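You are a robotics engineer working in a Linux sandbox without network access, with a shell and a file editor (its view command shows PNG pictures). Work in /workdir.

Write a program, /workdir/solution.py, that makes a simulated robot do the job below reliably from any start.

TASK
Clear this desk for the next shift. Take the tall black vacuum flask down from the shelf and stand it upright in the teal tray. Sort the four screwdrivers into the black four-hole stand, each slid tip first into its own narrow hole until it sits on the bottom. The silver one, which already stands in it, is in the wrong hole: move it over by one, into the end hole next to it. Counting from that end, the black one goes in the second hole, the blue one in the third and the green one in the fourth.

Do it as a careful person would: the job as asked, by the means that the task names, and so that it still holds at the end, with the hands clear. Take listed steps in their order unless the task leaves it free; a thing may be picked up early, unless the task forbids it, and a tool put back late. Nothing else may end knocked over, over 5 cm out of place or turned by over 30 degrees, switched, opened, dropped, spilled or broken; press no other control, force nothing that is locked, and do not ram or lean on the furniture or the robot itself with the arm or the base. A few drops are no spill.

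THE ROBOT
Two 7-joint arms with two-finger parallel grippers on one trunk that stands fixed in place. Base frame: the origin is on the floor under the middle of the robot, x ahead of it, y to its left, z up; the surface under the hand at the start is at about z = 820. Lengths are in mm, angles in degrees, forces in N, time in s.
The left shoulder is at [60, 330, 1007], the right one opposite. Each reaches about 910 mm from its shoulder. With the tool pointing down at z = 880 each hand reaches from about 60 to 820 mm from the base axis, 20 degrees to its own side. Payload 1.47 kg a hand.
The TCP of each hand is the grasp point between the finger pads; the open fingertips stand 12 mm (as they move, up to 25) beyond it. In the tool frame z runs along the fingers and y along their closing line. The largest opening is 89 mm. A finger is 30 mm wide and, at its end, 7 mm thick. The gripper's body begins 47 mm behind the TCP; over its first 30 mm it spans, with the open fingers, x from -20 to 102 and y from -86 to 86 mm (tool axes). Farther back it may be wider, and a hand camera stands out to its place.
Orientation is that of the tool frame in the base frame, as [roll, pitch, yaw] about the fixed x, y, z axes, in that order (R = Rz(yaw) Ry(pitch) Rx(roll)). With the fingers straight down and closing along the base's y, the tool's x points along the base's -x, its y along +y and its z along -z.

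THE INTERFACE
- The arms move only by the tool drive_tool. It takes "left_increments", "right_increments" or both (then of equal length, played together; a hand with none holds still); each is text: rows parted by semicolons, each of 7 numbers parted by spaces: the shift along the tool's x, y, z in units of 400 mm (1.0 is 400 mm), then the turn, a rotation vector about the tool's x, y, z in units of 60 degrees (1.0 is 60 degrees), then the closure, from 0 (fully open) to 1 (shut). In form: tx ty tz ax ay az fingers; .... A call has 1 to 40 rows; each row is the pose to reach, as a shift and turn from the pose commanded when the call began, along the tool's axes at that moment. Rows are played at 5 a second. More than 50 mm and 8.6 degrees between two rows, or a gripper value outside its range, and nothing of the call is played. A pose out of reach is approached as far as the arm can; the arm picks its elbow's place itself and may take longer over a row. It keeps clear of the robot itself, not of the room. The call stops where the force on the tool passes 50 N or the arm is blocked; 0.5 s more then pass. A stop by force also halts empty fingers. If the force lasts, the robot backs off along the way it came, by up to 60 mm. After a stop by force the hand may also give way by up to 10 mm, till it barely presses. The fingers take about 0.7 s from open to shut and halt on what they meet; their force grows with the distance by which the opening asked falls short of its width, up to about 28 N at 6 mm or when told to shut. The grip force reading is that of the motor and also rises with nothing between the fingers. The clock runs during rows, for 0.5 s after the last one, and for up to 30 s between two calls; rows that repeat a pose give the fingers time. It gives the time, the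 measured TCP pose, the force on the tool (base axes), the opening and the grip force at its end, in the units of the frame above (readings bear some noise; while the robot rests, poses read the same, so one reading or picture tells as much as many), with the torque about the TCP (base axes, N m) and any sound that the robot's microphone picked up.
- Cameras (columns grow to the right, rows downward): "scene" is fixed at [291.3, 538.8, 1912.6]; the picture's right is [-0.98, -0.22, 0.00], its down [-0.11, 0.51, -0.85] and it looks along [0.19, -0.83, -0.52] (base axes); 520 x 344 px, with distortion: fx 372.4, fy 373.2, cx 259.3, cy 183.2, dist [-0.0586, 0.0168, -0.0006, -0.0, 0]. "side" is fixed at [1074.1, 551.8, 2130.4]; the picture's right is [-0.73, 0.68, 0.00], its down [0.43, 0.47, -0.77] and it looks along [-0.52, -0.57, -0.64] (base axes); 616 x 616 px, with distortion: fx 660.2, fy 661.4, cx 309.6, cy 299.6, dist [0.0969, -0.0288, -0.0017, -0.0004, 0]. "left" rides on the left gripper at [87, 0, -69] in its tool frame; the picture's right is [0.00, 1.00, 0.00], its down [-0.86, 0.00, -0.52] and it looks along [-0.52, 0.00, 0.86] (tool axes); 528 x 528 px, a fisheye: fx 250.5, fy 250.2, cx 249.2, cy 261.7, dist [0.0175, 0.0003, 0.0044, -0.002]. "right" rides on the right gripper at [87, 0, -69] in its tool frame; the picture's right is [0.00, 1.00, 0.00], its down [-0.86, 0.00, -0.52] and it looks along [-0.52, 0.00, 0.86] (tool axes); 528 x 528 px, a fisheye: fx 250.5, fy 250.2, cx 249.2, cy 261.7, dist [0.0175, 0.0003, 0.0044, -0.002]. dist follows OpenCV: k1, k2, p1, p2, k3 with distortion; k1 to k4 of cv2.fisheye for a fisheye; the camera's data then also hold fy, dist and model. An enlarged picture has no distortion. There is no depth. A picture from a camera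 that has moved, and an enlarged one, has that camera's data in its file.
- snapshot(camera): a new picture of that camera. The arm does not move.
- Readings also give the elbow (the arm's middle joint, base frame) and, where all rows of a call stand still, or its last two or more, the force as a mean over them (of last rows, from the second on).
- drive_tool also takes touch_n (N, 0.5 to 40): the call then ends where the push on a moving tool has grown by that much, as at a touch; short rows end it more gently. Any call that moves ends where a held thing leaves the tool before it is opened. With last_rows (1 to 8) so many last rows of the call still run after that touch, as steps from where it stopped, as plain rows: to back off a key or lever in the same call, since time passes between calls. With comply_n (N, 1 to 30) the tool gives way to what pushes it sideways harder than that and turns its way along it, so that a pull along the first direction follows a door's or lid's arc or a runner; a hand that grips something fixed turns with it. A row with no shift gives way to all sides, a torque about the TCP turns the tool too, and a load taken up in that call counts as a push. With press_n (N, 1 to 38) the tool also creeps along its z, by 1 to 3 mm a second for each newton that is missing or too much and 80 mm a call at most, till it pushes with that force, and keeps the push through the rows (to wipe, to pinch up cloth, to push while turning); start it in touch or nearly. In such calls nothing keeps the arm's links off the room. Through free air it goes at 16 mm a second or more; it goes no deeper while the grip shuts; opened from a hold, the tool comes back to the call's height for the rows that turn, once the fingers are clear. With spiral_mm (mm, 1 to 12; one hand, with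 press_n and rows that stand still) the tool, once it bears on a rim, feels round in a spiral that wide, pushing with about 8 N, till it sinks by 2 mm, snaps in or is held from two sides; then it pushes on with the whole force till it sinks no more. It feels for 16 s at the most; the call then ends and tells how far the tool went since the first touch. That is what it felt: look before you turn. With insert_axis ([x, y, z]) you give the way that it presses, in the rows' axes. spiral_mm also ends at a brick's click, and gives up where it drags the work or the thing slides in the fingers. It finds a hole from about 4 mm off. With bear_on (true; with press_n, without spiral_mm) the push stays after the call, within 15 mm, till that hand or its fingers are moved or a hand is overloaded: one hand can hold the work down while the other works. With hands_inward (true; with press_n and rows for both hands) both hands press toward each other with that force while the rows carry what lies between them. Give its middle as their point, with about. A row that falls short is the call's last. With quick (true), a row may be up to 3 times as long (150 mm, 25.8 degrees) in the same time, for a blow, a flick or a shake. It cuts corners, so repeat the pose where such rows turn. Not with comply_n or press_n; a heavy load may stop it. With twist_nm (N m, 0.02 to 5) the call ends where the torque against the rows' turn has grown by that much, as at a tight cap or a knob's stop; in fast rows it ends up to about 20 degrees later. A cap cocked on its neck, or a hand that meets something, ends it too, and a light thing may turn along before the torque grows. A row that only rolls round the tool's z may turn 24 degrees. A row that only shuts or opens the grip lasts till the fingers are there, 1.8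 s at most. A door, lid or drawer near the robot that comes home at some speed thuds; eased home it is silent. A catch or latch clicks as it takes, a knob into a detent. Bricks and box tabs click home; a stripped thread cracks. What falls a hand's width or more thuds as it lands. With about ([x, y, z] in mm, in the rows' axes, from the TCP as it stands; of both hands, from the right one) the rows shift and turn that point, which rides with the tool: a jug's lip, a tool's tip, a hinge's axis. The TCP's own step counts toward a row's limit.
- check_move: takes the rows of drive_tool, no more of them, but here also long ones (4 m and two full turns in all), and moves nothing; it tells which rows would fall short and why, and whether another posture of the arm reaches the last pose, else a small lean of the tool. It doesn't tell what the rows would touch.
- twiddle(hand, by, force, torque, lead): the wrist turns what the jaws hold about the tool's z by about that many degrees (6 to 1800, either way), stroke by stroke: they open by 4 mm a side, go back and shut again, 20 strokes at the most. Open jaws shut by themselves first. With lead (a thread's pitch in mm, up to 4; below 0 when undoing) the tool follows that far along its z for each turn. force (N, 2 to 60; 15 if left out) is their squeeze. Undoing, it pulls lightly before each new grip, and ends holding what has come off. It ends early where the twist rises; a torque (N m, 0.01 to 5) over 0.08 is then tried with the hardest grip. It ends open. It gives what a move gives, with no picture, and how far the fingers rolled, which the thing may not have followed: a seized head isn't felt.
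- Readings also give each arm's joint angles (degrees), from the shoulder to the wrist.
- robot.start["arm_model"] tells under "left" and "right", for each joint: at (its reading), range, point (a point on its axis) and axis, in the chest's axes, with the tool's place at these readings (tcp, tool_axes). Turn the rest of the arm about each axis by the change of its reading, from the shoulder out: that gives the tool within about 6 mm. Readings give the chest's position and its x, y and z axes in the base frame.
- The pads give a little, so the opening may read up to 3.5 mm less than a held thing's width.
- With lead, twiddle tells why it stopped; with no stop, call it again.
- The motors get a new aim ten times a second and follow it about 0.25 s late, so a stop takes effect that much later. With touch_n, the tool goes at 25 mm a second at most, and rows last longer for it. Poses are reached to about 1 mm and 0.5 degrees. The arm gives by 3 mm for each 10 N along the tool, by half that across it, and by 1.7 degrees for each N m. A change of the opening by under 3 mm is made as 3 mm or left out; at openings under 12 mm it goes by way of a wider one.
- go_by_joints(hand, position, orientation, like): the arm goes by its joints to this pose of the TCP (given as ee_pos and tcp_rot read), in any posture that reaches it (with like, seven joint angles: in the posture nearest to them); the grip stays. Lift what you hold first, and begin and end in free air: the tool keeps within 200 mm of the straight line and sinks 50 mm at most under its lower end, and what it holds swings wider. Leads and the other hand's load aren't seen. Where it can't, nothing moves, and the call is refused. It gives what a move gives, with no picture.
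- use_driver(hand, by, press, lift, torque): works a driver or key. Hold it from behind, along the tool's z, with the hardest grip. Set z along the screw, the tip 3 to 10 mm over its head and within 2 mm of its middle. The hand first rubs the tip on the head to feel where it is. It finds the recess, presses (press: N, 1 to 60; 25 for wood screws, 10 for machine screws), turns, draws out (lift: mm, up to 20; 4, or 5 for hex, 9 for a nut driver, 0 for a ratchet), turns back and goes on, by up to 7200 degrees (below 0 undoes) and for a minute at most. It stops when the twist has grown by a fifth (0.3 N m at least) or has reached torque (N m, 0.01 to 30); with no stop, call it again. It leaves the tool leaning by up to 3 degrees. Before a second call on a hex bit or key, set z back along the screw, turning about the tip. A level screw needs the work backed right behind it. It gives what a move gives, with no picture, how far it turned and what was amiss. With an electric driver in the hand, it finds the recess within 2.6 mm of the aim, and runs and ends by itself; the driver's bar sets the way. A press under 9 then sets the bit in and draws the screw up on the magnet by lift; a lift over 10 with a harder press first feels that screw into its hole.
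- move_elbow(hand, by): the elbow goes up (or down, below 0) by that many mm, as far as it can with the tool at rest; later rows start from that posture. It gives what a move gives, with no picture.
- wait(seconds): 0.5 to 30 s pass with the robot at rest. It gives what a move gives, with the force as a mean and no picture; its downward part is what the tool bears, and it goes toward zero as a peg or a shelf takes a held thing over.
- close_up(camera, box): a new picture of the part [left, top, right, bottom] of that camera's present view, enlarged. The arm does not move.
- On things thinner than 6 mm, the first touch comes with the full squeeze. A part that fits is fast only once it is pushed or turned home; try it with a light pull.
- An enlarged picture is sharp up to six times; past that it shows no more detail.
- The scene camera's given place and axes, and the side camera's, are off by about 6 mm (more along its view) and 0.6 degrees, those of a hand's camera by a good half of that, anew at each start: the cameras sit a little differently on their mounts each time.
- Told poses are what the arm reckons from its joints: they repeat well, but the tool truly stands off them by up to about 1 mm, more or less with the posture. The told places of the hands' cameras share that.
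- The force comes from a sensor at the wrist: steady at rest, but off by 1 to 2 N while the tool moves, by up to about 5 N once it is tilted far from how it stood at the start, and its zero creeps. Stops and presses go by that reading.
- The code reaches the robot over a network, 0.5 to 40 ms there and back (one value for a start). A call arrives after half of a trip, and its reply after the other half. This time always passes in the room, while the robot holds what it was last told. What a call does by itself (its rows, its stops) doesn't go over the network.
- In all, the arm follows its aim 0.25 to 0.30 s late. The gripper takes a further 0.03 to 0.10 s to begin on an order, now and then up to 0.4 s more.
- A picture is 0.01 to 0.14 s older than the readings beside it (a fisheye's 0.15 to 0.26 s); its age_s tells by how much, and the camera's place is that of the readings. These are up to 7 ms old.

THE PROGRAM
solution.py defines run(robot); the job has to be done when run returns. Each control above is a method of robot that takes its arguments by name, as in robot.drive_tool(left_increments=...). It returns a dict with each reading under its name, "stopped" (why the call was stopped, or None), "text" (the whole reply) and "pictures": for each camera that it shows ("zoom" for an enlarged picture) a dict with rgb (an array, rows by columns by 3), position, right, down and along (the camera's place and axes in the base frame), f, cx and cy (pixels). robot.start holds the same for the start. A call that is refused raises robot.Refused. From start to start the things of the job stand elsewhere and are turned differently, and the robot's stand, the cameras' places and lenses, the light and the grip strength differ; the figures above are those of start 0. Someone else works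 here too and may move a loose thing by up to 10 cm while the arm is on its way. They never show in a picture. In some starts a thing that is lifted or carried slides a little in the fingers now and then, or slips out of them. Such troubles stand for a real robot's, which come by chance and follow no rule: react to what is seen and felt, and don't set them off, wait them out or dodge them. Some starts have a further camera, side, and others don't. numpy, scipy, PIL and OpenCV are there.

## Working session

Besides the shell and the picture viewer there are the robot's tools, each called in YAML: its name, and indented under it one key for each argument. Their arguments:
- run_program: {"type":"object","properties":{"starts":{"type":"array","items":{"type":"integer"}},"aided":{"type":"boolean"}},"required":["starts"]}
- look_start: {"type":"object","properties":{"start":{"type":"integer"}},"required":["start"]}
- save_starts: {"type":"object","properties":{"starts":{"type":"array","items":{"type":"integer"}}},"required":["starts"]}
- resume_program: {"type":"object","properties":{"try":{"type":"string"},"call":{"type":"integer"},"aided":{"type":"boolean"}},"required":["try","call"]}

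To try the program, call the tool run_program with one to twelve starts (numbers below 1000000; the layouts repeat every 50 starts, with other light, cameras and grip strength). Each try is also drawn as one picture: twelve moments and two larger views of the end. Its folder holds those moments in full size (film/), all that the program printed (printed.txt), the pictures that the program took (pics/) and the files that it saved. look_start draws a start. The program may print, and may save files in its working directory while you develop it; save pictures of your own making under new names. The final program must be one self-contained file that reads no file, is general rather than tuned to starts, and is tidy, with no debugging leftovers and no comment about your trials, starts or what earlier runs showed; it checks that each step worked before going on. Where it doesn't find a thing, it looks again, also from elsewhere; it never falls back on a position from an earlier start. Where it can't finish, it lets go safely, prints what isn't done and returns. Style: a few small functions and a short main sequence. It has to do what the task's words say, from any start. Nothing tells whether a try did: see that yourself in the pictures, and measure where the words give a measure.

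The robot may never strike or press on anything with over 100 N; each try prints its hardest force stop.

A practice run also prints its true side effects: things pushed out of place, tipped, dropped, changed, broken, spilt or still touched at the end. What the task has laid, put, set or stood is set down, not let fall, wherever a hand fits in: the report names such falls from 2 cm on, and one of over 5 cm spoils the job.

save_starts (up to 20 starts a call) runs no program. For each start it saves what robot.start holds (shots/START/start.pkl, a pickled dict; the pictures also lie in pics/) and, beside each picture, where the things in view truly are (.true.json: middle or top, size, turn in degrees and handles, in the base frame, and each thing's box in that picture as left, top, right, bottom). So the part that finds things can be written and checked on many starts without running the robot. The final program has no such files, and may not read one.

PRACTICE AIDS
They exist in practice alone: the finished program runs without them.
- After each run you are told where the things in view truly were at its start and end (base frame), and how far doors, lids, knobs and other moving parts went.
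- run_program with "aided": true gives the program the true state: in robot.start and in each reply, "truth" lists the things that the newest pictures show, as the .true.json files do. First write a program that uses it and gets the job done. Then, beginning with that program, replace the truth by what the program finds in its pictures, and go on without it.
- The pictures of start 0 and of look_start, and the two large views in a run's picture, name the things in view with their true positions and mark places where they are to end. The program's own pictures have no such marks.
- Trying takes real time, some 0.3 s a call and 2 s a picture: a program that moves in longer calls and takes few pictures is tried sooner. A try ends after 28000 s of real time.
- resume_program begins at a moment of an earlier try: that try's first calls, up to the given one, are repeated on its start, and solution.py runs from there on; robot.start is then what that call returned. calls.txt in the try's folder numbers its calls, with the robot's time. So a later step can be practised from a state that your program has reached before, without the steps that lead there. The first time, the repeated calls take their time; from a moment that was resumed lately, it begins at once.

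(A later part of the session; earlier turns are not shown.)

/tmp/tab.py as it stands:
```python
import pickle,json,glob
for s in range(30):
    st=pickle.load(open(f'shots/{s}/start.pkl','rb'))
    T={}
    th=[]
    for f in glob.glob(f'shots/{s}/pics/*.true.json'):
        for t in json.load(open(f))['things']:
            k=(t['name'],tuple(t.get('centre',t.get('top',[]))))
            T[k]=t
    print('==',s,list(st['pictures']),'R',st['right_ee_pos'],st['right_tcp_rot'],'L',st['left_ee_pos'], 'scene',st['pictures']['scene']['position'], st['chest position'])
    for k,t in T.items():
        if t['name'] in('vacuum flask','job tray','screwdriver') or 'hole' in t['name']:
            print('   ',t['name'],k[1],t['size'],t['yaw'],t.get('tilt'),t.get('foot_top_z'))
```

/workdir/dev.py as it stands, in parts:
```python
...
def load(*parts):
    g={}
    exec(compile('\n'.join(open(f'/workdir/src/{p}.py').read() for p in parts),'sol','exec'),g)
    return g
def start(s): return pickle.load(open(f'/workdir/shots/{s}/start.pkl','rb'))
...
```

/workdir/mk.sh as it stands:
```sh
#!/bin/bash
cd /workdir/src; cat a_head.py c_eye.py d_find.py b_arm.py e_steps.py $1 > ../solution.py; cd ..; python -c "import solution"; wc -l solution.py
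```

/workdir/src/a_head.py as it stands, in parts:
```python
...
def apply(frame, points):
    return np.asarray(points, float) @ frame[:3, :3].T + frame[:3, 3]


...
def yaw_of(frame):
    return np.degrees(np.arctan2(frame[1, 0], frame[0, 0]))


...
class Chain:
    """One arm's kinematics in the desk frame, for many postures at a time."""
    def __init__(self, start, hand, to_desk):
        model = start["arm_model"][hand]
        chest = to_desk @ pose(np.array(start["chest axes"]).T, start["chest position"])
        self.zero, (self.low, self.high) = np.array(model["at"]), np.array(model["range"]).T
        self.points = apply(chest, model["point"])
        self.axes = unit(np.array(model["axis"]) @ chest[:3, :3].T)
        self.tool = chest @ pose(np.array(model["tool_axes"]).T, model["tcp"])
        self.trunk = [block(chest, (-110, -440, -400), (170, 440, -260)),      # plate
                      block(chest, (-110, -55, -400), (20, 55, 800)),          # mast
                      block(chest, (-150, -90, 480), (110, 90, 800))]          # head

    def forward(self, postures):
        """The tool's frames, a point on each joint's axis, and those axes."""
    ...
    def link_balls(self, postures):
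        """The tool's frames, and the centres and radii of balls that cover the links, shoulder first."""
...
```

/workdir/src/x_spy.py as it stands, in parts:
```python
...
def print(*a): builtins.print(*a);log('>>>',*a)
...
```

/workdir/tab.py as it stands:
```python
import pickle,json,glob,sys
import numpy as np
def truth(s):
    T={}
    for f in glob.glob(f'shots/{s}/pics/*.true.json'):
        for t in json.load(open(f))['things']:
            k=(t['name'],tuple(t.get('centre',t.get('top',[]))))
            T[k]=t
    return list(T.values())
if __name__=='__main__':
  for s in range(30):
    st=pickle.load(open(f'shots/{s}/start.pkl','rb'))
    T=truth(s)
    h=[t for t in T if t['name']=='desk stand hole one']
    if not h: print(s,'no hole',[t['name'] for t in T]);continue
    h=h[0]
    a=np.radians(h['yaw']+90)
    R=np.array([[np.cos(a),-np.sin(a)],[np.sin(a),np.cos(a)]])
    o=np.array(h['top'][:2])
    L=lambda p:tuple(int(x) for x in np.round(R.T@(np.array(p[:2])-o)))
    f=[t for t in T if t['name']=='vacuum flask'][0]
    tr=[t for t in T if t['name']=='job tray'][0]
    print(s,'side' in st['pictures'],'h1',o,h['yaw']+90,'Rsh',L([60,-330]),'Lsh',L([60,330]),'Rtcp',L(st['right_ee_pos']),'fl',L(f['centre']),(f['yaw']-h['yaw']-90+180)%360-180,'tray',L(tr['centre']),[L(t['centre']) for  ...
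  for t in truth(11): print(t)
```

```bash
cd /workdir && cat src/e_steps.py
```

```text
# ---------------------------------------------------------------- looking the desk over

def locate_desk(cell):
    """Finds the desk frame: roughly in the first pictures, then closely by the mat."""
    views = [View(picture, cell.to_desk) for picture in cell.robot.start["pictures"].values()]
    desk = find_desk(views)
    for arm, swing in itertools.product(cell.arms, (60, -120, 60)):
        if desk.score * len(views) < 0.7:
            arm.drive(arm.tool() @ flat(0, 0, swing))
            views.append(arm.look())
            desk = find_desk(views)
    if desk.score * len(views) < 0.7:
        raise Trouble("the desk is nowhere to be seen")
    cell.place_desk(desk.frame)
    cell.things["flask"] = find_flask([View(p, cell.to_desk) for p in cell.robot.start["pictures"].values()],
                                      SHELF_PLACES, sizes=6).frame
    for bearing in (35, 60, 10):
        mat = find_mat([cell.right.look_at(MAT_MIDDLE - (60, 250, 0), bearing, 70, 430, 55)])
        if mat.score > 0.4:
            return cell.place_desk(mat.frame)
    raise Trouble("the mat is nowhere to be seen")


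def search(cell, name, finder, least):
    """Finds the thing in the last view of the desk, or else looks for it from elsewhere."""
    for lookout in (None, *LOOKOUTS):
        if lookout:
            cell.view = cell.right.look_at(*lookout)
        found = finder(cell.view)
        if found.score > least:
            cell.things[name] = found.frame
            return found.frame
    raise Trouble(f"the {name} one is nowhere to be seen" if name in DRIVER_ORDER else f"the {name} is nowhere to be seen")


def read_holes(cell, stand):
    """Notes which screwdriver stands in each hole; gives the names of those that are right down in their own."""
    cell.holes, seated = [None] * 4, []
    for hole in range(4):
        found = find_standing(cell.view, stand, hole)
        if found.score > 0.5:
            name = cell.holes[hole] = colour_of(cell.view, found.frame)
            cell.things[name] = found.frame
            if name == DRIVER_ORDER[hole] and found.frame[2, 3] < HOLE_FLOOR + 12:
                seated.append(name)
    return seated


def survey(cell):
    """Looks the desk over; gives the things that are not yet where they belong, in the order of the job."""
    last = cell.things.get("stand")
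    cell.right.grip(NARROW_OPENING)
    cell.view = cell.right.look_at((MAT_MIDDLE * (0.7, -0.4, 1) if last is None else last[:3, 3]) + 70 * UP, *STAND_VIEW)
    tray = search(cell, "tray", find_tray, 0.35)
    flask = find_flask([cell.view], tray @ places(range(-56, 57, 4), range(-20, 21, 4), TRAY_FLOOR - MAT_Z, [0]))
    in_tray = cell.things["flask"][2, 3] < TRAY_RIM and flask.score > 0.3
    stand = search(cell, "stand", lambda view: find_stand(view, last), 0.5)
    done = read_holes(cell, stand)
    if last is None and cell.holes[2] == "silver":
        cell.things["stand"] = stand @ flat(0, 0, 180)
        done = read_holes(cell, cell.things["stand"])
    for name in set(DRIVER_ORDER) - set(cell.holes):
        found = find_lying(cell.view, name, stand)
        if found.score > 0.65:
            cell.things[name] = found.frame
        else:
            cell.things.pop(name, None)
    return [name for name in ("flask", *DRIVER_ORDER) if name not in done + ["flask"] * bool(in_tray)]


# ---------------------------------------------------------------- the flask

Carry = namedtuple("Carry", "flask hold goal")      # the flask's frame, the tool in that frame, the flask's goal


def locate_flask(cell):
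    """Looks at the flask from three sides: where it was last seen, or else wherever it may stand."""
    last = cell.things["flask"][:3, 3]
    for x, y, z in (last, (195, -300, SHELF_Z), (195, -480, SHELF_Z), (120, -400, DESK_Z), (130, 105, MAT_Z)):
        slope, guesses = (10, SHELF_PLACES) if z > TRAY_RIM else (35, places(range(0, 330, 4), range(-600, 290, 4), z, [0]))
        views = [cell.right.look_at((x, y, z + 110), bearing, slope, 310, max(slope - 20, 0))
                 for bearing in RNG.uniform(-5, 5) + np.array([30, 5, -20])]
        found = find_flask(views, guesses)
        if found.score > 0.4:
            cell.things["flask"] = found.frame
            return found.frame
    raise Trouble("the flask is nowhere to be seen standing")


def carry_way(carry):
    """From before the handle, out from under all that hangs, down before the goal and onto it, and away."""
    (x, y, z), (goal_x, goal_y, goal_z) = carry.flask[:3, 3], carry.goal[:3, 3]
    yaw, goal_yaw, high = yaw_of(carry.flask), yaw_of(carry.goal), max(z + 30, 990)
    stops = [carry.flask, flat(x, y, yaw, z + 30), flat(20, y, yaw, z + 30), flat(20, y, yaw, high),
             flat(0, (y + goal_y) / 2, (yaw + goal_yaw) / 2, (high + 990) / 2), flat(10, goal_y, goal_yaw, 900),
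             shifted(carry.goal, (-22, 0, 38)), carry.goal]
    way = [stop @ carry.hold for stop in stops]
    return [backed(way[0], 90), *way, backed(way[-1], 75)]


def choose_carry(cell, arm, flask, goals):
    """How the arm can take the flask by its handle to one of the goals (x, y, z, the fingers' heading), or None."""
    side, without = np.sign(yaw_of(flask)), ("flask", "tray")
    holds = [backed(pose(heading(-90 * side, dip), (BAR_AT, 0, BAR_GRIP)), 12) for dip in (12, 0, -12)]
    carries = [Carry(flask, hold, flat(x, y, yaw + 90 * side, z)) for hold in holds for x, y, z, yaw in goals]
    return arm.choose((carry for carry in carries
                       if cell.room(carry_way(carry), hand_balls(NARROW_OPENING), without) > 6
                       and cell.room([carry.goal], FLASK_BALLS, without) > 5), carry_way, without)


def plan_carry(cell, flask):
    """An arm and its carry: into the tray, or to a place on the desk from which the other arm gets it there."""
    x, y, _ = apply(cell.things["tray"], (-10, 0, 0))
    in_tray = [(x, y, TRAY_FLOOR, yaw) for yaw in (20, 5, 30, -15, -35)]
    for arm in cell.arms:
        carry = choose_carry(cell, arm, flask, in_tray)
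        if carry:
            return arm, carry
    for x, y, yaw in RELAYS:
        carry = choose_carry(cell, cell.right, flask, [(x, y, DESK_Z, yaw)])
        if carry and choose_carry(cell, cell.left, carry.goal, in_tray):
            return cell.right, carry
    return None


def roll_flask(cell, flask):
    """Rolls the flask a little way along the wall, which turns its handle to where a hand can take it."""
    (x, y, z), yaw, arm = flask[:3, 3], yaw_of(flask), cell.right
    runs = [(np.radians(np.sign(yaw) * aim - yaw) * FLASK_R, np.sign(yaw) * aim) for aim in (100, 112, 88, 124)]
    run = next((run for run, aim in runs if z > TRAY_RIM and -555 < y - run < -172
                and plan_carry(cell, flat(WALL_X - FLASK_R, y - run, aim, z))), None)
    if run is None:
        raise Trouble("no hand can get at the flask's handle")
    run, front = np.clip(run, -35, 35), WALL_X - 2 * FLASK_R
    way = [backed(pose(heading(0, 10), (depth, y + side * run, z + 65)), fingertip(0))
           for depth, side in ((x - 120, 0.5), (x - FLASK_R - 5, 0.5), (front + 8, 0.5), (front, -1.5), (front - 70, -1.5))]
    arm.travel(way, ["flask"])
    check_flask(arm, flask)
    arm.grip(0)
    arm.move(way[1], step=20)
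    arm.drive(way[2], step=5, touch_n=12)
    arm.drive(shifted(arm.tool(), (0, -2 * run, 0)), step=4, press_n=9)
    arm.drive(backed(arm.tool(), 70), step=20)
    arm.grip(NARROW_OPENING)
    cell.things["flask"] = flat(WALL_X - FLASK_R, y - run, yaw + np.degrees(run / FLASK_R), z)


def check_flask(arm, flask):
    """A last look from close by; gives the flask's frame more exactly."""
    view = arm.look()
    found = find_flask([view], flask @ places(range(-110, 111, 4), range(-110, 111, 4), 0, [0]))
    if found.score < 0.25 or np.linalg.norm((found.frame - flask)[:3, 3]) > 10:
        raise Trouble("the flask is not where it was")
    return fit([view], FLASK_LOOKS, flask, (3, 3, 0, 0, 0, 1), (4, 2, 0.8)).frame


def move_flask(cell):
    """Takes the flask by its handle and stands it in the tray, or does what must come before that."""
    flask = locate_flask(cell)
    plan = plan_carry(cell, flask)
    if not plan:
        return roll_flask(cell, flask)
    arm, carry = plan
    arm.grip(NARROW_OPENING)
    arm.travel(carry_way(carry), ("flask", "tray"))
    before, grasp, lifted, *across, over, down, _ = carry_way(carry._replace(flask=check_flask(arm, flask)))
    arm.move(before, grasp, step=15)
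    arm.seize(2 * BAR_R)
    arm.move(lifted, step=6)
    arm.move(*across, over, step=25)
    touched = arm.drive(shifted(over, -32 * UP), shifted(down, 6 * UP), shifted(down, -8 * UP), step=4, touch_n=5)
    if not touched or arm.height_over(down) > 16:
        raise Trouble("the flask did not come down on its place")
    cell.things["flask"] = arm.tool() @ np.linalg.inv(carry.hold)
    cell.things["flask"][2, 3] = carry.goal[2, 3]
    return arm.release()


# ---------------------------------------------------------------- the screwdrivers

Sorting = namedtuple("Sorting", "driver hold stand hole swing")     # swing: the fingers' heading across the stand


def upright(stand, hole, swing):
    return stand @ pose(turn("z", swing), HOLES[hole])


def sorting_way(sorting):
    """From before the screwdriver, up, to a view of the stand, over the hole and into it, and away."""
    grasp, seated = sorting.driver @ sorting.hold, upright(*sorting[2:]) @ sorting.hold
    lookout = viewpoint(sorting.stand[:3, 3] + 75 * UP, yaw_of(sorting.stand) + sorting.swing, 65, 290, 45)
    return [backed(grasp, 85), grasp, shifted(grasp, 92 * UP), lookout, shifted(seated, 92 * UP), seated, backed(seated, 75)]


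def plan_sorting(cell, name):
    """An arm and how it takes that screwdriver, from the desk or from a wrong hole, to its own hole."""
    stand, hole = cell.things["stand"], DRIVER_ORDER.index(name)
    if cell.holes[hole] not in (None, name):
        raise Trouble(f"the {cell.holes[hole]} screwdriver is in the {name} one's hole")
    if name in cell.holes:
        hold = backed(pose(heading(0, 30), DRIVER_GRIP * UP), 10)
        options = [Sorting(upright(stand, cell.holes.index(name), swing), hold, stand, hole, swing) for swing in SWINGS]
    else:
        driver = search(cell, name, lambda view: find_lying(view, name, stand), 0.65)
        hold = backed(pose(heading(0), DRIVER_GRIP * UP), 19.4)
        options = [Sorting(driver, hold, stand, hole, swing) for swing in SWINGS]
    options = [option for option in options if cell.room(sorting_way(option), hand_balls(20), [name]) > -3]
    for arm in cell.arms:
        sorting = arm.choose(options, sorting_way)
        if sorting:
            return arm, sorting
    raise Trouble(f"no hand can get the {name} screwdriver to its hole")


def check_driver(cell, arm, name, sorting):
    """A last look from close by; gives the screwdriver's frame more exactly."""
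    if name in cell.holes:
        found = find_stand(arm.look(), sorting.stand)
        driver, least = upright(found.frame, cell.holes.index(name), sorting.swing), 0.3
    else:
        found = find_lying(arm.look(), name, sorting.stand)
        driver, least = found.frame, 0.65
    if found.score < least or np.linalg.norm(((driver - sorting.driver) @ sorting.hold)[:3], axis=0) @ (40, 0, 0, 1) > 15:
        raise Trouble(f"the {name} screwdriver is not where it was")
    return driver


def slide_in(cell, arm, sorting):
    """Looks at the stand and lowers the held screwdriver into its hole; tells whether it sits on the bottom."""
    arm.move(sorting_way(sorting._replace(stand=cell.things["stand"]))[3], step=25)
    found = find_stand(arm.look(), cell.things["stand"])
    if found.score < 0.4:
        return False
    cell.things["stand"] = found.frame
    over, seated = sorting_way(sorting._replace(stand=found.frame))[4:6]
    arm.move(over, step=25)
    touched = arm.drive(shifted(seated, -7 * UP), step=5, touch_n=4)
    if touched and arm.height_over(seated) > 15:
        arm.play(STILL, press_n=8, spiral_mm=6, insert_axis=(-UP @ seated[:3, :3]).tolist())
    if touched and -5.5 < arm.height_over(seated) < 20:
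        return True
    arm.drive(shifted(arm.tool(), -arm.height_over(over) * UP), step=15)
    return False


def sort_driver(cell, name):
    """Takes that screwdriver by its handle and slides it tip first into its hole."""
    arm, sorting = plan_sorting(cell, name)
    arm.grip(WIDE_OPENING)
    arm.travel(sorting_way(sorting))
    before, grasp, lifted = sorting_way(sorting._replace(driver=check_driver(cell, arm, name, sorting)))[:3]
    arm.move(before, grasp, step=15)
    arm.seize(2 * DRIVER_R)
    arm.move(lifted, step=15)
    if not any(slide_in(cell, arm, sorting) for _ in range(3)):
        raise Trouble(f"the {name} screwdriver did not go into its hole")
    cell.things[name] = upright(cell.things["stand"], sorting.hole, 0)
    arm.release()


# ---------------------------------------------------------------- the job

def attempt(cell, step, *arguments):
    """Does the step and gives what it gives; if it goes wrong, says so, frees the hands and gives None."""
    try:
        return step(cell, *arguments)
    except (Trouble, cell.robot.Refused) as trouble:
        print(f"Trouble: {trouble}.")
    for arm in cell.arms:
        with contextlib.suppress(Trouble, cell.robot.Refused):
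            arm.let_go()
    return None


def run(robot):
    cell, tries = Cell(robot), Counter()
    undone = ["flask", *DRIVER_ORDER]
    attempt(cell, locate_desk)
    while cell.right.chain and tries["survey"] < 3:
        seen = attempt(cell, survey)
        if seen is None:
            tries["survey"] += 1
            continue
        undone = seen
        name = next((name for name in undone if tries[name] < TRIES[name]), None)
        if name is None:
            break
        tries[name] += 1
        attempt(cell, move_flask) if name == "flask" else attempt(cell, sort_driver, name)
    print(f"Not done: {', '.join(undone)}." if undone else "Done: the flask is in the tray, the screwdrivers are sorted.")
```

```bash
cd /workdir && cat src/x_spy.py && cat lg.sh && ls; ls tries 2>/dev/null | tail -5
```

```text
# ---- development logger
import pickle,time,builtins,sys,traceback
LOG=open('log.txt','w')
np.set_printoptions(precision=1,suppress=True,linewidth=220)
def log(*a): builtins.print(*a,file=LOG,flush=True)
def print(*a): builtins.print(*a);log('>>>',*a)
class Spy:
    def __init__(s,robot):
        s.robot=robot;s.start=robot.start;s.Refused=robot.Refused;s.n=0;s.T={};s.pics=[];s.drivers=[];s.to=None;s.cell=None;s.last=robot.start
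        h=[t for t in robot.start.get('truth',[]) if t['name']=='desk stand hole one']
        if h:
            h=h[0];s.to=np.linalg.inv(flat(h['top'][0],h['top'][1],h['yaw']+90)@flat(-110,60,0));s.yaw=h['yaw']+90;s.note(robot.start)
            log('truth',s.state())
    def note(s,r):
        if s.to is None or not r.get('truth'): return
        drivers=[]
        for t in r['truth']:
            if t['name'] in('vacuum flask','job tray','desk stand hole one'):
                v=np.r_[apply(s.to,t.get('centre',t.get('top'))),(t['yaw']-s.yaw+180)%360-180,t.get('tilt',0)]
                if t['name']=='vacuum flask': v[:3]-=(23*np.cos(np.radians(v[3])),23*np.sin(np.radians(v[3])),106)
                s.T[t['name'].split()[1]]=v
            if t['name']=='screwdriver': drivers.append(np.r_[apply(s.to,t['centre']),(t['yaw']-s.yaw+180)%360-180,t['tilt']])
        s.drivers=drivers
    def state(s): return ' '.join(f'{k}{v.round().astype(int).tolist()}' for k,v in s.T.items())+' sd'+''.join(str(d.round().astype(int).tolist()) for d in s.drivers)
    def __getattr__(s,name):
        def call(**kw):
            old=dict(s.T);od=s.drivers;s.n+=1
            f=sys._getframe(1);names=[]
            while f and f.f_code.co_name!='_run':
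                if f.f_code.co_name not in('wrapped','attempt','<genexpr>','play'): names.append(f.f_code.co_name)
                f=f.f_back
            where='/'.join(names[::-1])
            try: r=getattr(s.robot,name)(**kw)
            except s.Refused as e: log('  REFUSED',s.n,where,str(e)[:150]);raise
            s.note(r);ret=r
            if name=='snapshot': r=dict(s.last,pictures=r['pictures'],truth=r.get('truth'),stopped=None)
            else: s.last=r
            hand=kw.get('hand',kw.get('camera','left' if 'left_increments' in kw else 'right'));hand=hand if hand in('left','right') else 'right'
            to=s.cell.to_desk;p=apply(to,r[hand+'_ee_pos']);arm=getattr(s.cell,hand)
            held=bool(arm.trail)
            for k in old:
                if np.abs(old[k]-s.T[k])[:4].max()>2.5 and not(k=='flask' and (held or 'roll' in where and 'travel' not in where)): log('  CHANGE',s.n,where,k,old[k],s.T[k],'tcp',p)
            if not held and len(od)==len(s.drivers):
                for a,b in zip(od,s.drivers):
                    if a[4]>45 and b[4]>45 and 2.5<np.abs(a-b)[:4].max() and abs(abs(a-b)[1]-50)>2: log('  CHANGE',s.n,where,'driver',a,b,'tcp',p)
            if name=='go_by_joints' and np.abs(np.array(kw['like'])-r[hand+'_joint angles']).max()>10: log('  OFF',s.n,where,np.array(kw['like']).round(),np.array(r[hand+'_joint angles']).round(),'slack',arm.chain.slack(np.array([kw['like'],r[hand+'_joint angles']]),arm.obstacles(),hand_balls(29),True).round())
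            if r.get('stopped'): log('  STOP',s.n,where,p,r['stopped'][:90])
            if 'press_n' in kw: log('  PRESS',s.n,where,p,r['text'][:160].replace('\n',' '))
            if held and s.to is not None:
                T=s.to@pose(Rotation.from_euler('xyz',r[hand+'_tcp_rot'],degrees=True).as_matrix(),r[hand+'_ee_pos']);I=np.linalg.inv(T)
                if 'move_flask' in where or 'sort' not in where and r[hand+'_grip_width']>14.4: log('   held',s.n,p.round(),'flask',s.T['flask'],'dz',round(T[2,3]-s.T['flask'][2],1),'w',r[hand+'_grip_width'],'Fz',r[hand+'_contact_force'][2])
                else:
                    for d in s.drivers:
                        if np.linalg.norm(d[:3]-T[:3,3])<65: log('   held',s.n,p.round(),apply(I,d[:3]),d[4],'w',r[hand+'_grip_width'])
            if name=='snapshot':
                s.pics.append((f'{s.n} '+'/'.join(n for n in names[::-1] if n not in('look','look_at')),hand,to,dict(r,pictures=None),r['pictures'][kw['camera']],arm.camera_error[0]))
            return ret
        return call
def short(v):
    if isinstance(v,Found): return short(v.frame)+f' s={v.score:.2f}'
    if isinstance(v,np.ndarray) and v.shape==(4,4):
        return str(np.r_[v[:3,3],yaw_of(v) if abs(v[2,2])>.7 else np.degrees(np.arctan2(v[1,2],v[0,2]))])
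    if isinstance(v,tuple) and len(v)==2 and isinstance(v[0],Arm):
        c=v[1];return v[0].hand+(f' swing {c.swing}' if isinstance(c,Sorting) else f' dip {-np.degrees(np.arcsin(c.hold[2,2])):.0f} goal {short(c.goal)}')
    return str(v)
def traced(name,before=False):
    fn=globals()[name]
    def wrapped(*a,**k):
        words=[x for x in a if isinstance(x,(str,int))]
        if before: log(SPY.n,f't={SPY.last["time_s"]:.0f}','==',name,*words,SPY.state() if name=='survey' else '')
        r=fn(*a,**k)
        if not before or r is not None: log('  ',SPY.n,name,*words,short(r))
        return r
    globals()[name]=wrapped
for n in 'find_desk find_mat find_tray find_stand find_flask find_lying find_standing plan_carry plan_sorting check_flask colour_of slide_in'.split():
    if n!='colour_of': traced(n)
for n in 'locate_desk survey move_flask roll_flask sort_driver'.split(): traced(n,True)
_init=Cell.__init__
def init(self,robot): SPY.cell=self;_init(self,robot)
Cell.__init__=init
_run=run
_run.__code__=_run.__code__.replace(co_name='_run')
def run(robot):
    global SPY
    SPY=Spy(robot);t=time.process_time()
    try: _run(SPY)
    except Exception: print(traceback.format_exc())
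    finally:
        log('END',SPY.n,'calls t',SPY.last['time_s'],'cpu',round(time.process_time()-t),SPY.state(),'cam',SPY.cell.right.camera_error,SPY.cell.left.camera_error)
        pickle.dump(SPY.pics,open('pics.pkl','wb'))
def explain(arm,poses):
    rows=in_rows([arm.tool(),*poses]);q=arm.joints()[None];ch=arm.chain;hand=hand_balls(arm.width());blocks=arm.obstacles(arm.cell.things)
    for row in rows:
        r,miss=ch.solve(row,q,4);step=np.abs(r-q).max();q=r
        tools,c,rad=ch.link_balls(q);c=np.concatenate([c,placed(tools,hand)],1);rad=np.concatenate([rad,hand[:,3]])
        g=np.array([gaps(c[:,3:12],rad[3:12],[b])[0] for b in blocks]);tr=np.array([gaps(c[:,3:],rad[3:],[b])[0]-15 for b in ch.trunk])
        ap=(np.linalg.norm(c[:,:4,None]-c[:,None,8:],axis=-1)-rad[:4,None]-rad[8:]).min();lim=np.minimum(q-ch.low,ch.high-q)[0]
        if min(g.min(),tr.min(),ap,2*lim.min()-4,2*(q[0,3]-25),100-3*step)<0 or miss[0]>2: log('      row',row[:3,3].round(),f'miss {miss[0]:.1f} step {step:.0f} room {g.min():.0f}#{g.argmin()} trunk {tr.min():.0f}#{tr.argmin()} apart {ap:.0f} lim {lim.min():.0f}#{lim.argmin()}',q[0].round())
_move=Arm.move
def move(self,*poses,**k):
    try: return _move(self,*poses,**k)
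    except Trouble as e:
        if 'no room' in str(e): log('   NOROOM',SPY.n,sys._getframe(1).f_code.co_name,self.joints());explain(self,poses)
        raise
move.__code__=move.__code__.replace(co_name='wrapped');Arm.move=move
#!/bin/bash
for d in runs/$1_start*; do echo "## $d" $(grep plan_sorting $d/log.txt | awk '{print $4,$6}' | sed 's/right //' | tr '\n' ' ') "press" $(grep -c "PRESS.*slide_in" $d/log.txt) "dz" $(grep "held.*flask" $d/log.txt | sed -E 's/.* ([0-9.]+) *\] dz ([0-9.]+).*/\2\/\1/' | tr '\n' ' '); grep -E "CHANGE|>>> [^D]|REFUSED|STOP|NOROOM|^      row" $d/log.txt | grep -v -E "changed by as much|it sank|CHANGE.*seize/grip" | sed -E 's/time_s.*//; s/ cam Found.*//; s/ +/ /g;s/tray\[13., 10., 836, -90, 0\]//' | cut -c1-200; done
dev.py
devlib.py
e1.py
lg.sh
log.txt
meas.py
mk.sh
mont.py
pics
pv.py
runs
shots
show.py
solution.py
src
src_old1
start0
t1.py
t10.py
t11.py
t12.py
t13.py
t14.py
t2.py
t3.py
t4.py
t5.py
t6.py
t7.py
t8.py
t9.py
t_carry.py
t_ins.py
tab.py
v
```

```bash
cd /workdir && grep -H OFF runs/01[6-9]_start*/log.txt | sed -E 's/runs\///; s/\/log.txt//; s/ +/ /g; s/\. / /g; s/\.\]/]/g' | cut -c1-220 | head -60; grep -c . runs/019_start15*/calls.txt; cat t7.py | head -30; cat src/x_probe.py
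```

```text
019_start15: OFF 11 move_flask/locate_flask/look_at/travel/hop_to [ 17 -63 -16 145 -56 39 50] [ -7 -60 -4 149 -26 25 28] slack [67 60]
019_start15: OFF 12 move_flask/locate_flask/look_at/travel/hop_to [ 24 -83 -34 133 -64 34 20] [ -39 -32 -30 110 -113 -51 101] slack [63 84]
019_start15: OFF 18 move_flask/locate_flask/look_at/travel/hop_to [-116 -62 14 120 -92 -65 124] [ 20 -40 -2 120 94 -61 -102] slack [57 63]
019_start15: OFF 26 move_flask/locate_flask/look_at/travel/hop_to [-108 -71 40 127 58 33 -4] [-91 -60 37 131 26 20 17] slack [ 48 -23]
019_start15: OFF 27 move_flask/locate_flask/look_at/travel/hop_to [-105 -89 39 121 45 43 9] [-77 -66 42 123 -15 33 50] slack [ 39 -81]
019_start16: OFF 11 move_flask/locate_flask/look_at/travel/hop_to [ 19 -65 -18 143 -56 40 45] [ -5 -61 -7 146 -24 26 23] slack [72 65]
019_start16: OFF 12 move_flask/locate_flask/look_at/travel/hop_to [ 27 -86 -37 128 -62 36 12] [ -26 -27 -46 103 -114 -55 98] slack [57 77]
019_start16: OFF 38 move_flask/locate_flask/look_at/travel/hop_to [ 27 -74 -26 136 -59 43 32] [ 7 -67 -22 139 -33 29 15] slack [79 80]
019_start16: OFF 39 move_flask/locate_flask/look_at/travel/hop_to [ 31 -89 -37 125 -62 40 7] [ -13 -27 -57 97 -119 -55 100] slack [50 76]
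019_start17: OFF 12 move_flask/locate_flask/look_at/travel/hop_to [ 16 -65 -15 144 -52 38 44] [ -5 -62 -6 148 -25 26 24] slack [69 63]
019_start17: OFF 13 move_flask/locate_flask/look_at/travel/hop_to [ 25 -84 -37 130 -59 34 11] [ -31 -27 -41 105 -112 -56 98] slack [60 75]
019_start17: OFF 92 survey/look_at/travel/hop_to [ -31 -2 -2 131 115 32 -115] [ -21 -2 -12 131 115 31 -114] slack [43 43]
019_start17: OFF 129 sort_driver/travel/hop_to [ 11 -0 -10 120 -8 -60 -59] [ -5 -0 6 120 -8 -60 -58] slack [66 66]
019_start18: OFF 12 move_flask/locate_flask/look_at/travel/hop_to [ 23 -75 -24 135 -56 43 29] [ 1 -67 -20 138 -26 28 8] slack [78 81]
019_start18: OFF 13 move_flask/locate_flask/look_at/travel/hop_to [ 29 -90 -37 124 -59 42 4] [ -10 -28 -62 95 -120 -57 100] slack [48 72]
019_start18: OFF 27 move_flask/travel/hop_to [ 55 -67 -36 93 -85 64 22] [ 41 -57 -44 93 -67 50 19] slack [23 23]
019_start19: OFF 12 move_flask/locate_flask/look_at/travel/hop_to [ 22 -63 -19 145 -60 40 52] [ 0 -59 -8 148 -36 26 36] slack [69 63]
019_start19: OFF 13 move_flask/locate_flask/look_at/travel/hop_to [ 28 -82 -35 132 -67 33 22] [ -36 -31 -31 110 -112 -50 100] slack [64 86]
019_start19: OFF 46 move_flask/locate_flask/look_at/travel/hop_to [ 29 -77 -35 132 -75 31 32] [ 20 -71 -36 133 -65 22 27] slack [75 86]
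019_start20: OFF 13 move_flask/locate_flask/look_at/travel/hop_to [ 22 -73 -24 134 -54 40 27] [ 2 -66 -20 137 -25 28 7] slack [82 84]
019_start20: OFF 14 move_flask/locate_flask/look_at/travel/hop_to [ 31 -88 -39 122 -58 40 2] [ -14 -17 -66 93 -107 -65 94] slack [52 56]
019_start21: OFF 12 move_flask/locate_flask/look_at/travel/hop_to [ 15 -61 -14 147 -56 37 53] [ -8 -59 -1 150 -26 24 31] slack [64 57]
019_start21: OFF 13 move_flask/locate_flask/look_at/travel/hop_to [ 20 -79 -30 136 -64 30 27] [ -44 -38 -22 115 -112 -48 104] slack [70 82]
019_start21: OFF 19 move_flask/locate_flask/look_at/travel/hop_to [-118 -68 13 117 -93 -68 132] [ -91 -61 16 115 -116 -45 142] slack [ 51 -38]
019_start21: OFF 45 move_flask/locate_flask/look_at/travel/hop_to [ 23 -65 -19 144 -60 42 50] [ 1 -60 -10 146 -34 28 32] slack [71 65]
019_start21: OFF 46 move_flask/locate_flask/look_at/travel/hop_to [ 30 -85 -37 129 -66 36 16] [ -24 -29 -43 104 -116 -50 100] slack [58 86]
019_start22: OFF 11 move_flask/locate_flask/look_at/travel/hop_to [ 23 -65 -19 144 -59 41 49] [ 1 -61 -10 147 -34 28 32] slack [70 63]
019_start22: OFF 12 move_flask/locate_flask/look_at/travel/hop_to [ 29 -85 -35 131 -65 36 17] [ -27 -32 -39 106 -117 -50 102] slack [58 87]
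019_start22: OFF 66 survey/look_at/travel/hop_to [ 67 -39 -61 137 51 -13 -71] [ 66 -39 -62 139 38 -13 -59] slack [62 62]
019_start28: OFF 16 move_flask/locate_flask/look_at/travel/hop_to [ 80 -64 -53 116 -62 18 13] [ 67 -51 -50 121 -18 6 -18] slack [ 99 116]
019_start28: OFF 116 survey/look_at/travel/rest/hop_to [ 41 -3 -5 141 3 -18 -37] [ 30 -3 6 141 1 -18 -35] slack [76 76]
151
# offline planning test with true places
from dev import *
g=load('a_head','c_eye','d_find','b_arm','e_steps');globals().update(g)
class Rob:
    class Refused(Exception):pass
    def __init__(s,st): s.start=st
def mk(s):
    st=start(s);T=truth(s);D=true_desk(T);c=Cell(Rob(st));c.place_desk(D)
    c.things={'flask':flat(*true_flask(T,D),SHELF_Z),'tray':flat(130,105,0,824),'stand':flat(110,-105,0,820)}
    c.things['silver']=upright(c.things['stand'],1,0);c.holes=[None,'silver',None,None]
    for k,n in enumerate(DRIVER_ORDER[1:]): c.things[n]=flat(18,-225-50*k,180,820)@LYING
    return c
def best(arm,way,wo=()):
    return arm.rate(way,arm.obstacles(wo))[1].max(initial=-99)
if __name__=='__main__':
  for s in (0,3,5,8,11):
    c=mk(s);a=c.right;print('start',s,'cam',a.camera_error,c.left.camera_error)
    for name,P,(b,sl,d,dip) in (('mat',MAT_MIDDLE-(60,250,0),(35,70,430,55)),('stand',(110,-105,890),STAND_VIEW),('stand',(110,-105,890),(15,50,270,40)),('stand',(110,-105,890),(15,45,270,35)),('fl',(200,-200,1420),(0,10,310,0)),('fl',(200,-450,1420),(0,10,310,0))):
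        out=[]
        for sw in (-20,0,15,25,45):
            w=[viewpoint(np.array(P),b+sw,sl,d,dip)];out.append((round(best(a,w)),round(c.room(w,hand_balls(30)))))
        print('  ',name,(b,sl,d,dip),viewpoint(np.array(P),b,sl,d,dip)[:3,3],out)

def run(robot):
    cell=Cell(robot);a=cell.right;a.chain=Chain(robot.start,'right',np.eye(4));np.set_printoptions(precision=0,suppress=True)
    def go(q):
        q=np.array(q,float);T,P,_=a.chain.forward(q[None]);T=T[0]
        try:
            cell.reply=robot.go_by_joints(hand='right',position=T[:3,3].tolist(),orientation=Rotation.from_matrix(T[:3,:3]).as_euler('xyz',degrees=True).tolist(),like=q.tolist())
            d=np.abs(q-a.joints()).max()
            print(q.astype(int).tolist(),P[0,3].astype(int).tolist(),round(d),*([a.joints().astype(int).tolist()] if d>6 else []))
        except robot.Refused as e: print(q,e)
    def line(q,n):
        for p in np.linspace(a.joints(),q,n+1)[1:]: go(p)
    line([0,-30,-10,130,-26,25,28],4)
    line([-7,-60,-4,149,-26,25,28],2)
    line([17,-63,-16,145,-56,39,50],3)
    line([17,-50,-16,145,-56,39,50],1)
    line([17,-80,-16,145,-56,39,50],3)
    line([17,-63,-16,145,-26,39,50],2)
    line([17,-63,-16,145,-56,60,50],2)
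    line([-10,-63,-16,145,-56,39,50],2)
    line([50,-63,-16,145,-56,39,50],3)
```

```bash
cd /workdir && cat dev.py | head -50; ls runs/019_start15; cat > t15.py <<'E'
from dev import *
import re,glob,pickle
g=load('a_head','c_eye','d_find','b_arm','e_steps');globals().update(g)
np.set_printoptions(precision=0,suppress=True,linewidth=200)
for d in sorted(glob.glob('runs/019_start*')):
    s=int(d.split('start')[1]);pics=pickle.load(open(d+'/pics.pkl','rb'));to=pics[-1][2]
    try: st=start(s)
    except Exception as e: st=start(0)
    for l in open(d+'/log.txt'):
        if 'OFF' in l:
            a,b=[np.array(x.split(),float) for x in re.findall(r'\[([^\]]*)\]',l)[:2]]
            ch=Chain(st,'right',to);T,c,r=ch.link_balls(np.array([a,b]))
            I=np.linalg.inv(to)
            print(s,l.split()[1],'base',to[:2,3],round(yaw_of(to)),'elbow desk',c[0,4],c[1,4],'base',apply(I,c[0,4]),apply(I,c[1,4]),'wrist',apply(I,c[0,8]),'tcp',apply(I,T[0,:3,3]))
E
python t15.py
```

```text
import pickle,json,glob,time,sys
import numpy as np
np.set_printoptions(precision=1,suppress=True,linewidth=200)
from tab import truth
def load(*parts):
    g={}
    exec(compile('\n'.join(open(f'/workdir/src/{p}.py').read() for p in parts),'sol','exec'),g)
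    return g
def start(s): return pickle.load(open(f'/workdir/shots/{s}/start.pkl','rb'))
def true_desk(T):
    h=[t for t in T if t['name']=='desk stand hole one'][0]
    a=np.radians(h['yaw']+90);D=np.eye(4);D[:2,:2]=[[np.cos(a),-np.sin(a)],[np.sin(a),np.cos(a)]]
    D[:2,3]=np.array(h['top'][:2])+D[:2,:2]@[-110,60];return D
def true_flask(T,D):
    f=[t for t in T if t['name']=='vacuum flask'][0]
    c=D[:3,:3].T@(np.array(f['centre'])-D[:3,3]);y=(f['yaw']-np.degrees(np.arctan2(D[1,0],D[0,0]))+180)%360-180
    return np.array([c[0]-23*np.cos(np.radians(y)),c[1]-23*np.sin(np.radians(y)),y])
def run_views(g,run,calib=True):
    """list of (tag,view,tool,width,truth dict) of an aided run"""
    to,P=pickle.load(open(f'/workdir/runs/{run}/pics.pkl','rb'));out=[];best=(np.zeros(3),0)
    for tag,hand,T,w,c,tr,rep in P[:3]:
        if w>87 and calib:
            T=tool_of(g,c,to);f=g['find_fingertips'](g['View'](c,to),T);e=((T[:3,3]-f[0][:3,3])@T[:3,:3],f[1])
            if e[1]>best[1]: best=e
    for tag,hand,T,w,c,tr,rep in P:
        T=tool_of(g,c,to);v=g['View'](c,to);v.frame[:3,3]+=T[:3,:3]@best[0];g['hide_gripper'](v,T,w)
        yaw0=-np.degrees(np.arctan2(to[1,0],to[0,0]));D={}
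        for t in tr:
            if 'yaw' in t: D.setdefault(t['name'],[]).append(np.r_[g['apply'](to,t.get('centre',t.get('top'))),g['wrap'](t['yaw']-yaw0),t.get('tilt',0)])
        out.append((tag,v,T,w,D))
    return out,best
def tool_of(g,c,to):
    F=to@g['pose'](np.array([c['right'],c['down'],c['along']]).T,c['position'])
    a=np.arctan2(.52,.857);M=g['pose'](np.array([[0,1,0],[-np.cos(a),0,-np.sin(a)],[-np.sin(a),0,np.cos(a)]]).T,(87,0,-69))
    return F@np.linalg.inv(M)
def draw(g,v,items,scale=2):
    import cv2
    im=(255*(v.picture['rgb'][...,::-1]/255.)**.7).astype(np.uint8);im[v.shown<.5]=im[v.shown<.5]*np.array([.6,.6,1])+np.array([0,0,0])
    im=cv2.resize(im,None,fx=scale,fy=scale,interpolation=cv2.INTER_CUBIC)
    for o,F in items:
        eye=F[:3,:3].T@(v.frame[:3,3]-F[:3,3]);ray=g['unit'](o[:,:3]-eye)
        p=o[:,:3]+g['unit'](np.cross(o[:,3:6],ray))*o[:,9:];k=(ray*o[:,3:6]).sum(1)*(ray*o[:,6:9]).sum(1)<=0
        for u in v.project(g['apply'](F,p[k])): cv2.circle(im,tuple(((u+.5)*scale-.5).round().astype(int).tolist()),1,(0,255,255),-1)
    return im

def xyz(F): return np.r_[F[:2,3],np.degrees(np.arctan2(F[1,0],F[0,0]))]
def wr(v): v=np.array(v,float);v[-1]=(v[-1]+180)%360-180;return v
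def flask_of(f): return np.r_[f[0]-23*np.cos(np.radians(f[3])),f[1]-23*np.sin(np.radians(f[3])),f[3]]

def logged(g,run):
calls.txt
film
film.png
log.txt
pics
pics.pkl
printed.txt
solution.py
15 11 base [-659. -199.] 45 elbow desk [-481. -606. 1185.] [-559. -532. 1199.] base [-163. -414. 1185.] [-166. -306. 1199.] wrist [ 166. -361. 1277.] tcp [ 420. -417. 1258.]
15 12 base [-659. -199.] 45 elbow desk [-457. -666. 1086.] [-496. -427. 1279.] base [-189. -473. 1086.] [ -47. -277. 1279.] wrist [  78. -513. 1302.] tcp [ 312. -594. 1383.]
15 18 base [-659. -199.] 45 elbow desk [-448. -163. 1189.] [-443. -524. 1265.] base [ 174. -125. 1189.] [ -78. -382. 1265.] wrist [ 127. -395. 1399.] tcp [ 366. -496. 1384.]
15 26 base [-659. -199.] 45 elbow desk [-473. -139. 1140.] [-522. -200. 1190.] base [ 174.  -89. 1140.] [  96.  -98. 1190.] wrist [ 334. -346. 1335.] tcp [ 392. -599. 1358.]
15 27 base [-659. -199.] 45 elbow desk [-501. -120. 1053.] [-578. -226. 1162.] base [ 168.  -56. 1053.] [  38.  -77. 1162.] wrist [ 373. -208. 1305.] tcp [ 448. -446. 1379.]
16 11 base [-665. -193.] 45 elbow desk [-483. -611. 1176.] [-563. -538. 1195.] base [-166. -425. 1176.] [-171. -316. 1195.] wrist [ 158. -374. 1289.] tcp [ 412. -429. 1278.]
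16 12 base [-665. -193.] 45 elbow desk [-451. -670. 1069.] [-473. -453. 1285.] base [-184. -490. 1069.] [ -47. -320. 1285.] wrist [  62. -551. 1305.] tcp [ 292. -642. 1389.]
16 38 base [-665. -193.] 45 elbow desk [-452. -647. 1133.] [-530. -594. 1166.] base [-169. -472. 1133.] [-187. -380. 1166.] wrist [ 123. -440. 1317.] tcp [ 376. -496. 1339.]
16 39 base [-665. -193.] 45 elbow desk [-431. -676. 1054.] [-458. -479. 1281.] base [-174. -508. 1054.] [ -55. -349. 1281.] wrist [  54. -571. 1307.] tcp [ 284. -661. 1389.]
17 12 base [-657. -192.] 45 elbow desk [-490. -604. 1177.] [-559. -538. 1191.] base [-171. -410. 1177.] [-174. -315. 1191.] wrist [ 153. -361. 1289.] tcp [ 408. -414. 1280.]
17 13 base [-657. -192.] 45 elbow desk [-453. -665. 1079.] [-470. -441. 1286.] base [-187. -480. 1079.] [ -41. -309. 1286.] wrist [  70. -539. 1304.] tcp [ 303. -625. 1383.]
17 92 base [-657. -192.] 45 elbow desk [-341. -376. 1302.] [-341. -378. 1302.] base [  95. -353. 1302.] [  94. -355. 1302.] wrist [ 368. -548. 1171.] tcp [ 570. -590. 1011.]
17 129 base [-657. -192.] 45 elbow desk [-346. -347. 1300.] [-346. -347. 1300.] base [ 112. -329. 1300.] [ 112. -329. 1300.] wrist [ 445. -289. 1192.] tcp [ 622. -285. 1383.]
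18 12 base [-663. -190.] 44 elbow desk [-474. -642. 1129.] [-552. -575. 1167.] base [-181. -455. 1129.] [-190. -352. 1167.] wrist [ 103. -438. 1327.] tcp [ 353. -506. 1358.]
18 13 base [-663. -190.] 44 elbow desk [-443. -674. 1049.] [-459. -488. 1277.] base [-181. -500. 1049.] [ -62. -356. 1277.] wrist [  36. -577. 1308.] tcp [ 265. -675. 1385.]
18 27 base [-663. -190.] 44 elbow desk [-318. -629. 1161.] [-371. -612. 1198.] base [ -60. -555. 1161.] [ -86. -505. 1198.] wrist [ 154. -598. 1428.] tcp [ 368. -744. 1461.]
19 12 base [-662. -196.] 45 elbow desk [-465. -614. 1184.] [-540. -552. 1202.] base [-155. -435. 1184.] [-164. -338. 1202.] wrist [ 173. -368. 1272.] tcp [ 429. -413. 1250.]
19 13 base [-662. -196.] 45 elbow desk [-442. -669. 1090.] [-493. -432. 1281.] base [-177. -490. 1090.] [ -47. -286. 1281.] wrist [  95. -518. 1302.] tcp [ 332. -587. 1387.]
19 46 base [-662. -196.] 45 elbow desk [-434. -662. 1115.] [-471. -640. 1143.] base [-167. -490. 1115.] [-177. -449. 1143.] wrist [ 123. -507. 1302.] tcp [ 361. -570. 1387.]
20 13 base [-665. -196.] 45 elbow desk [-476. -641. 1139.] [-547. -581. 1171.] base [-179. -450. 1139.] [-187. -357. 1171.] wrist [ 109. -436. 1332.] tcp [ 358. -502. 1369.]
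20 14 base [-665. -196.] 45 elbow desk [-430. -679. 1058.] [-422. -463. 1293.] base [-173. -508. 1058.] [ -15. -361. 1293.] wrist [  51. -589. 1310.] tcp [ 281. -684. 1387.]
21 12 base [-662. -196.] 45 elbow desk [-491. -594. 1194.] [-565. -523. 1203.] base [-160. -402. 1194.] [-162. -300. 1203.] wrist [ 175. -350. 1264.] tcp [ 429. -403. 1238.]
21 13 base [-662. -196.] 45 elbow desk [-480. -651. 1108.] [-528. -409. 1268.] base [-193. -450. 1108.] [ -56. -245. 1268.] wrist [  90. -477. 1305.] tcp [ 325. -549. 1390.]
21 19 base [-662. -196.] 45 elbow desk [-449. -142. 1164.] [-537. -210. 1193.] base [ 189. -112. 1164.] [  78.  -98. 1193.] wrist [ 145. -347. 1414.] tcp [ 383. -451. 1390.]
21 45 base [-662. -196.] 45 elbow desk [-462. -620. 1176.] [-538. -557. 1198.] base [-158. -441. 1176.] [-168. -343. 1198.] wrist [ 164. -371. 1281.] tcp [ 419. -419. 1263.]
21 46 base [-662. -196.] 45 elbow desk [-430. -674. 1074.] [-475. -459. 1282.] base [-174. -501. 1074.] [ -54. -319. 1282.] wrist [  83. -545. 1302.] tcp [ 317. -624. 1384.]
22 11 base [-660. -190.] 45 elbow desk [-463. -615. 1176.] [-541. -554. 1194.] base [-158. -441. 1176.] [-171. -343. 1194.] wrist [ 164. -371. 1281.] tcp [ 420. -415. 1265.]
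22 12 base [-660. -190.] 45 elbow desk [-438. -668. 1075.] [-491. -451. 1277.] base [-177. -496. 1075.] [ -63. -305. 1277.] wrist [  81. -528. 1303.] tcp [ 317. -601. 1385.]
22 66 base [-660. -190.] 45 elbow desk [-283. -519. 1251.] [-284. -521. 1250.] base [  38. -499. 1251.] [  35. -500. 1250.] wrist [ 373. -376. 1218.] tcp [ 609. -402. 1111.]
28 16 base [-612. -246.] 0 elbow desk [-553. -829. 1164.] [-595. -781. 1218.] base [  58. -583. 1164.] [  16. -536. 1218.] wrist [ 339. -440. 1306.] tcp [ 567. -342. 1386.]
28 116 base [-612. -246.] 0 elbow desk [-520. -555. 1302.] [-522. -552. 1302.] base [  91. -309. 1302.] [  89. -307. 1302.] wrist [ 303. -111. 1101.] tcp [ 530.    2. 1042.]
```

```bash
cd /workdir && ls shots shots/15 shots/15/pics runs/019_start15/film 2>/dev/null | head -70 | tr '\n' ' '
```

```text
runs/019_start15/film: 00_0s.png 01_20s.png 02_41s.png 03_63s.png 04_83s.png 05_103s.png 06_128s.png 07_151s.png 08_179s.png 09_213s.png 10_253s.png 11_284s.png  shots: 0 1 10 11 12 13 14 15 16 17 18 19 2 20 21 22 23 24 25 26 27 28 29 3 4 5 6 7 8 9  shots/15: pics start.pkl  shots/15/pics: 000_left.json 000_left.png 000_left.true.json 000_right.json 000_right.png 000_right.true.json 000_scene.json 000_scene.png 000_scene.true.json 000_side.json 000_side.png 000_side.true.json 
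```

View /workdir/runs/019_start15/film.png

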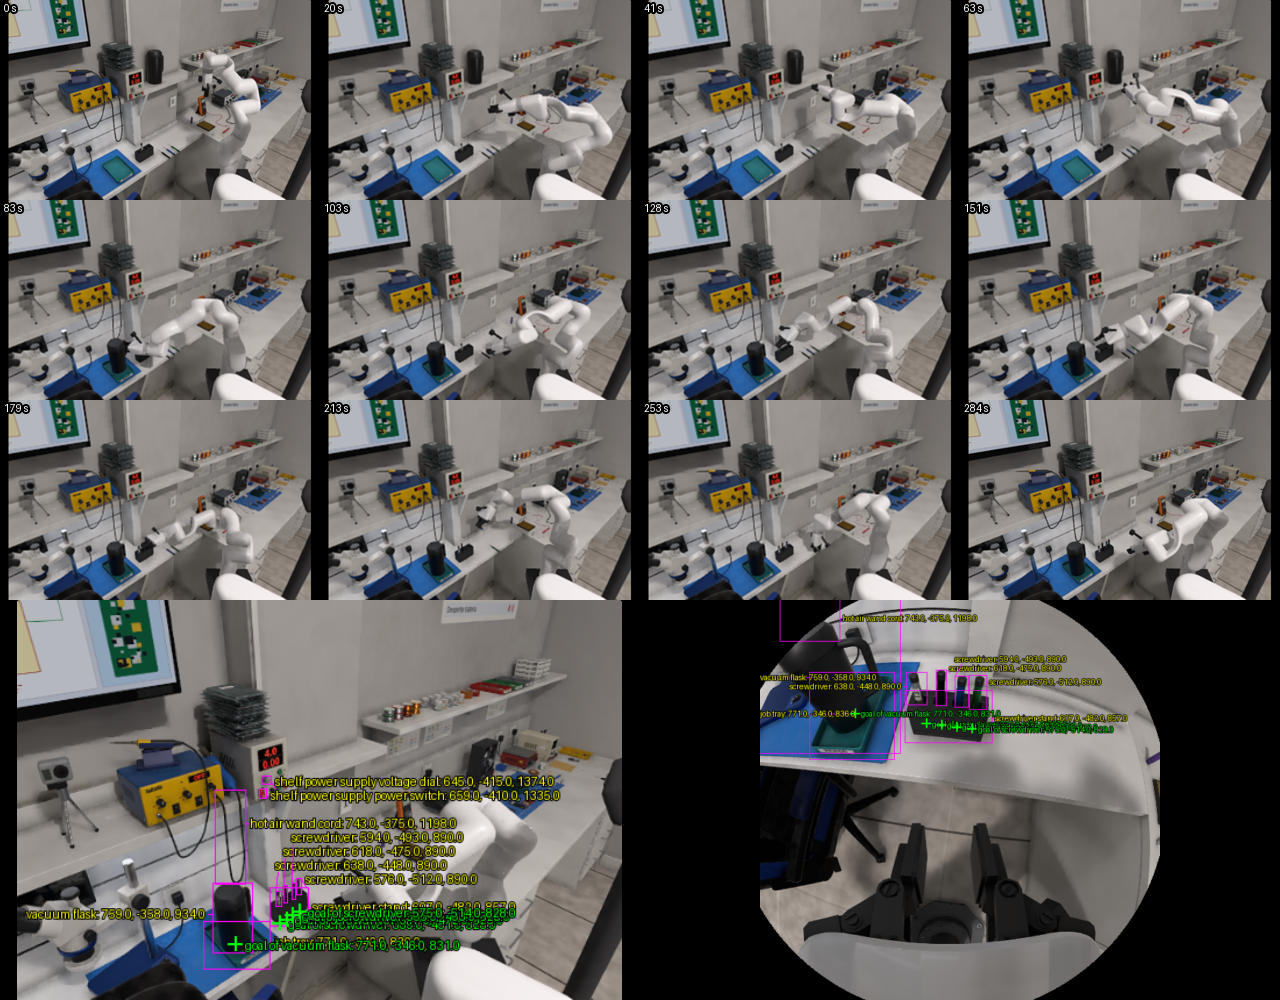

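```bash
cd /workdir && head -14 runs/019_start15/calls.txt | cut -c1-260; cat > src/x_probe.py <<'E'

def run(robot):
    import pickle
    st=pickle.load(open('/workdir/shots/15/start.pkl','rb')) if 0 else robot.start
    ch=Chain(MODEL,'right',np.eye(4));np.set_printoptions(precision=0,suppress=True)
    R=[robot.start]
    J=lambda:np.array(R[-1]['right_joint angles'])
    def go(q):
        q=np.array(q,float);T,P,_=ch.forward(q[None]);T=T[0]
        try:
            R.append(robot.go_by_joints(hand='right',position=T[:3,3].tolist(),orientation=Rotation.from_matrix(T[:3,:3]).as_euler('xyz',degrees=True).tolist(),like=q.tolist()))
            d=np.abs(q-J()).max()
            print(q.astype(int).tolist(),P[0,3].astype(int).tolist(),round(d),*([J().astype(int).tolist()] if d>6 else []))
        except robot.Refused as e: print(q,e)
    def line(q,n):
        for p in np.linspace(J(),q,n+1)[1:]: go(p)
    print(J())
    line([17,-63,-16,145,-56,39,50],5)
    line([24,-83,-34,133,-64,34,20],5)
E
python - <<'E'
import pickle
st=pickle.load(open('/workdir/shots/15/start.pkl','rb'))
open('/workdir/src/x_probe.py','a').write('\nMODEL='+repr({k:st[k] for k in ('arm_model','chest axes','chest position')})+'\n')
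E
./mk.sh x_probe.py
```

```text
1 5.3 s go_by_joints
2 6.7 s go_by_joints
3 8.1 s go_by_joints
4 9.1 s drive_tool
5 9.1 s snapshot
6 11.2 s drive_tool
7 12.8 s go_by_joints
8 14.2 s go_by_joints
9 15.2 s drive_tool
10 15.2 s snapshot
11 20.3 s go_by_joints
12 22.8 s go_by_joints
13 23.8 s drive_tool
14 23.8 s snapshot
1085 solution.py
```

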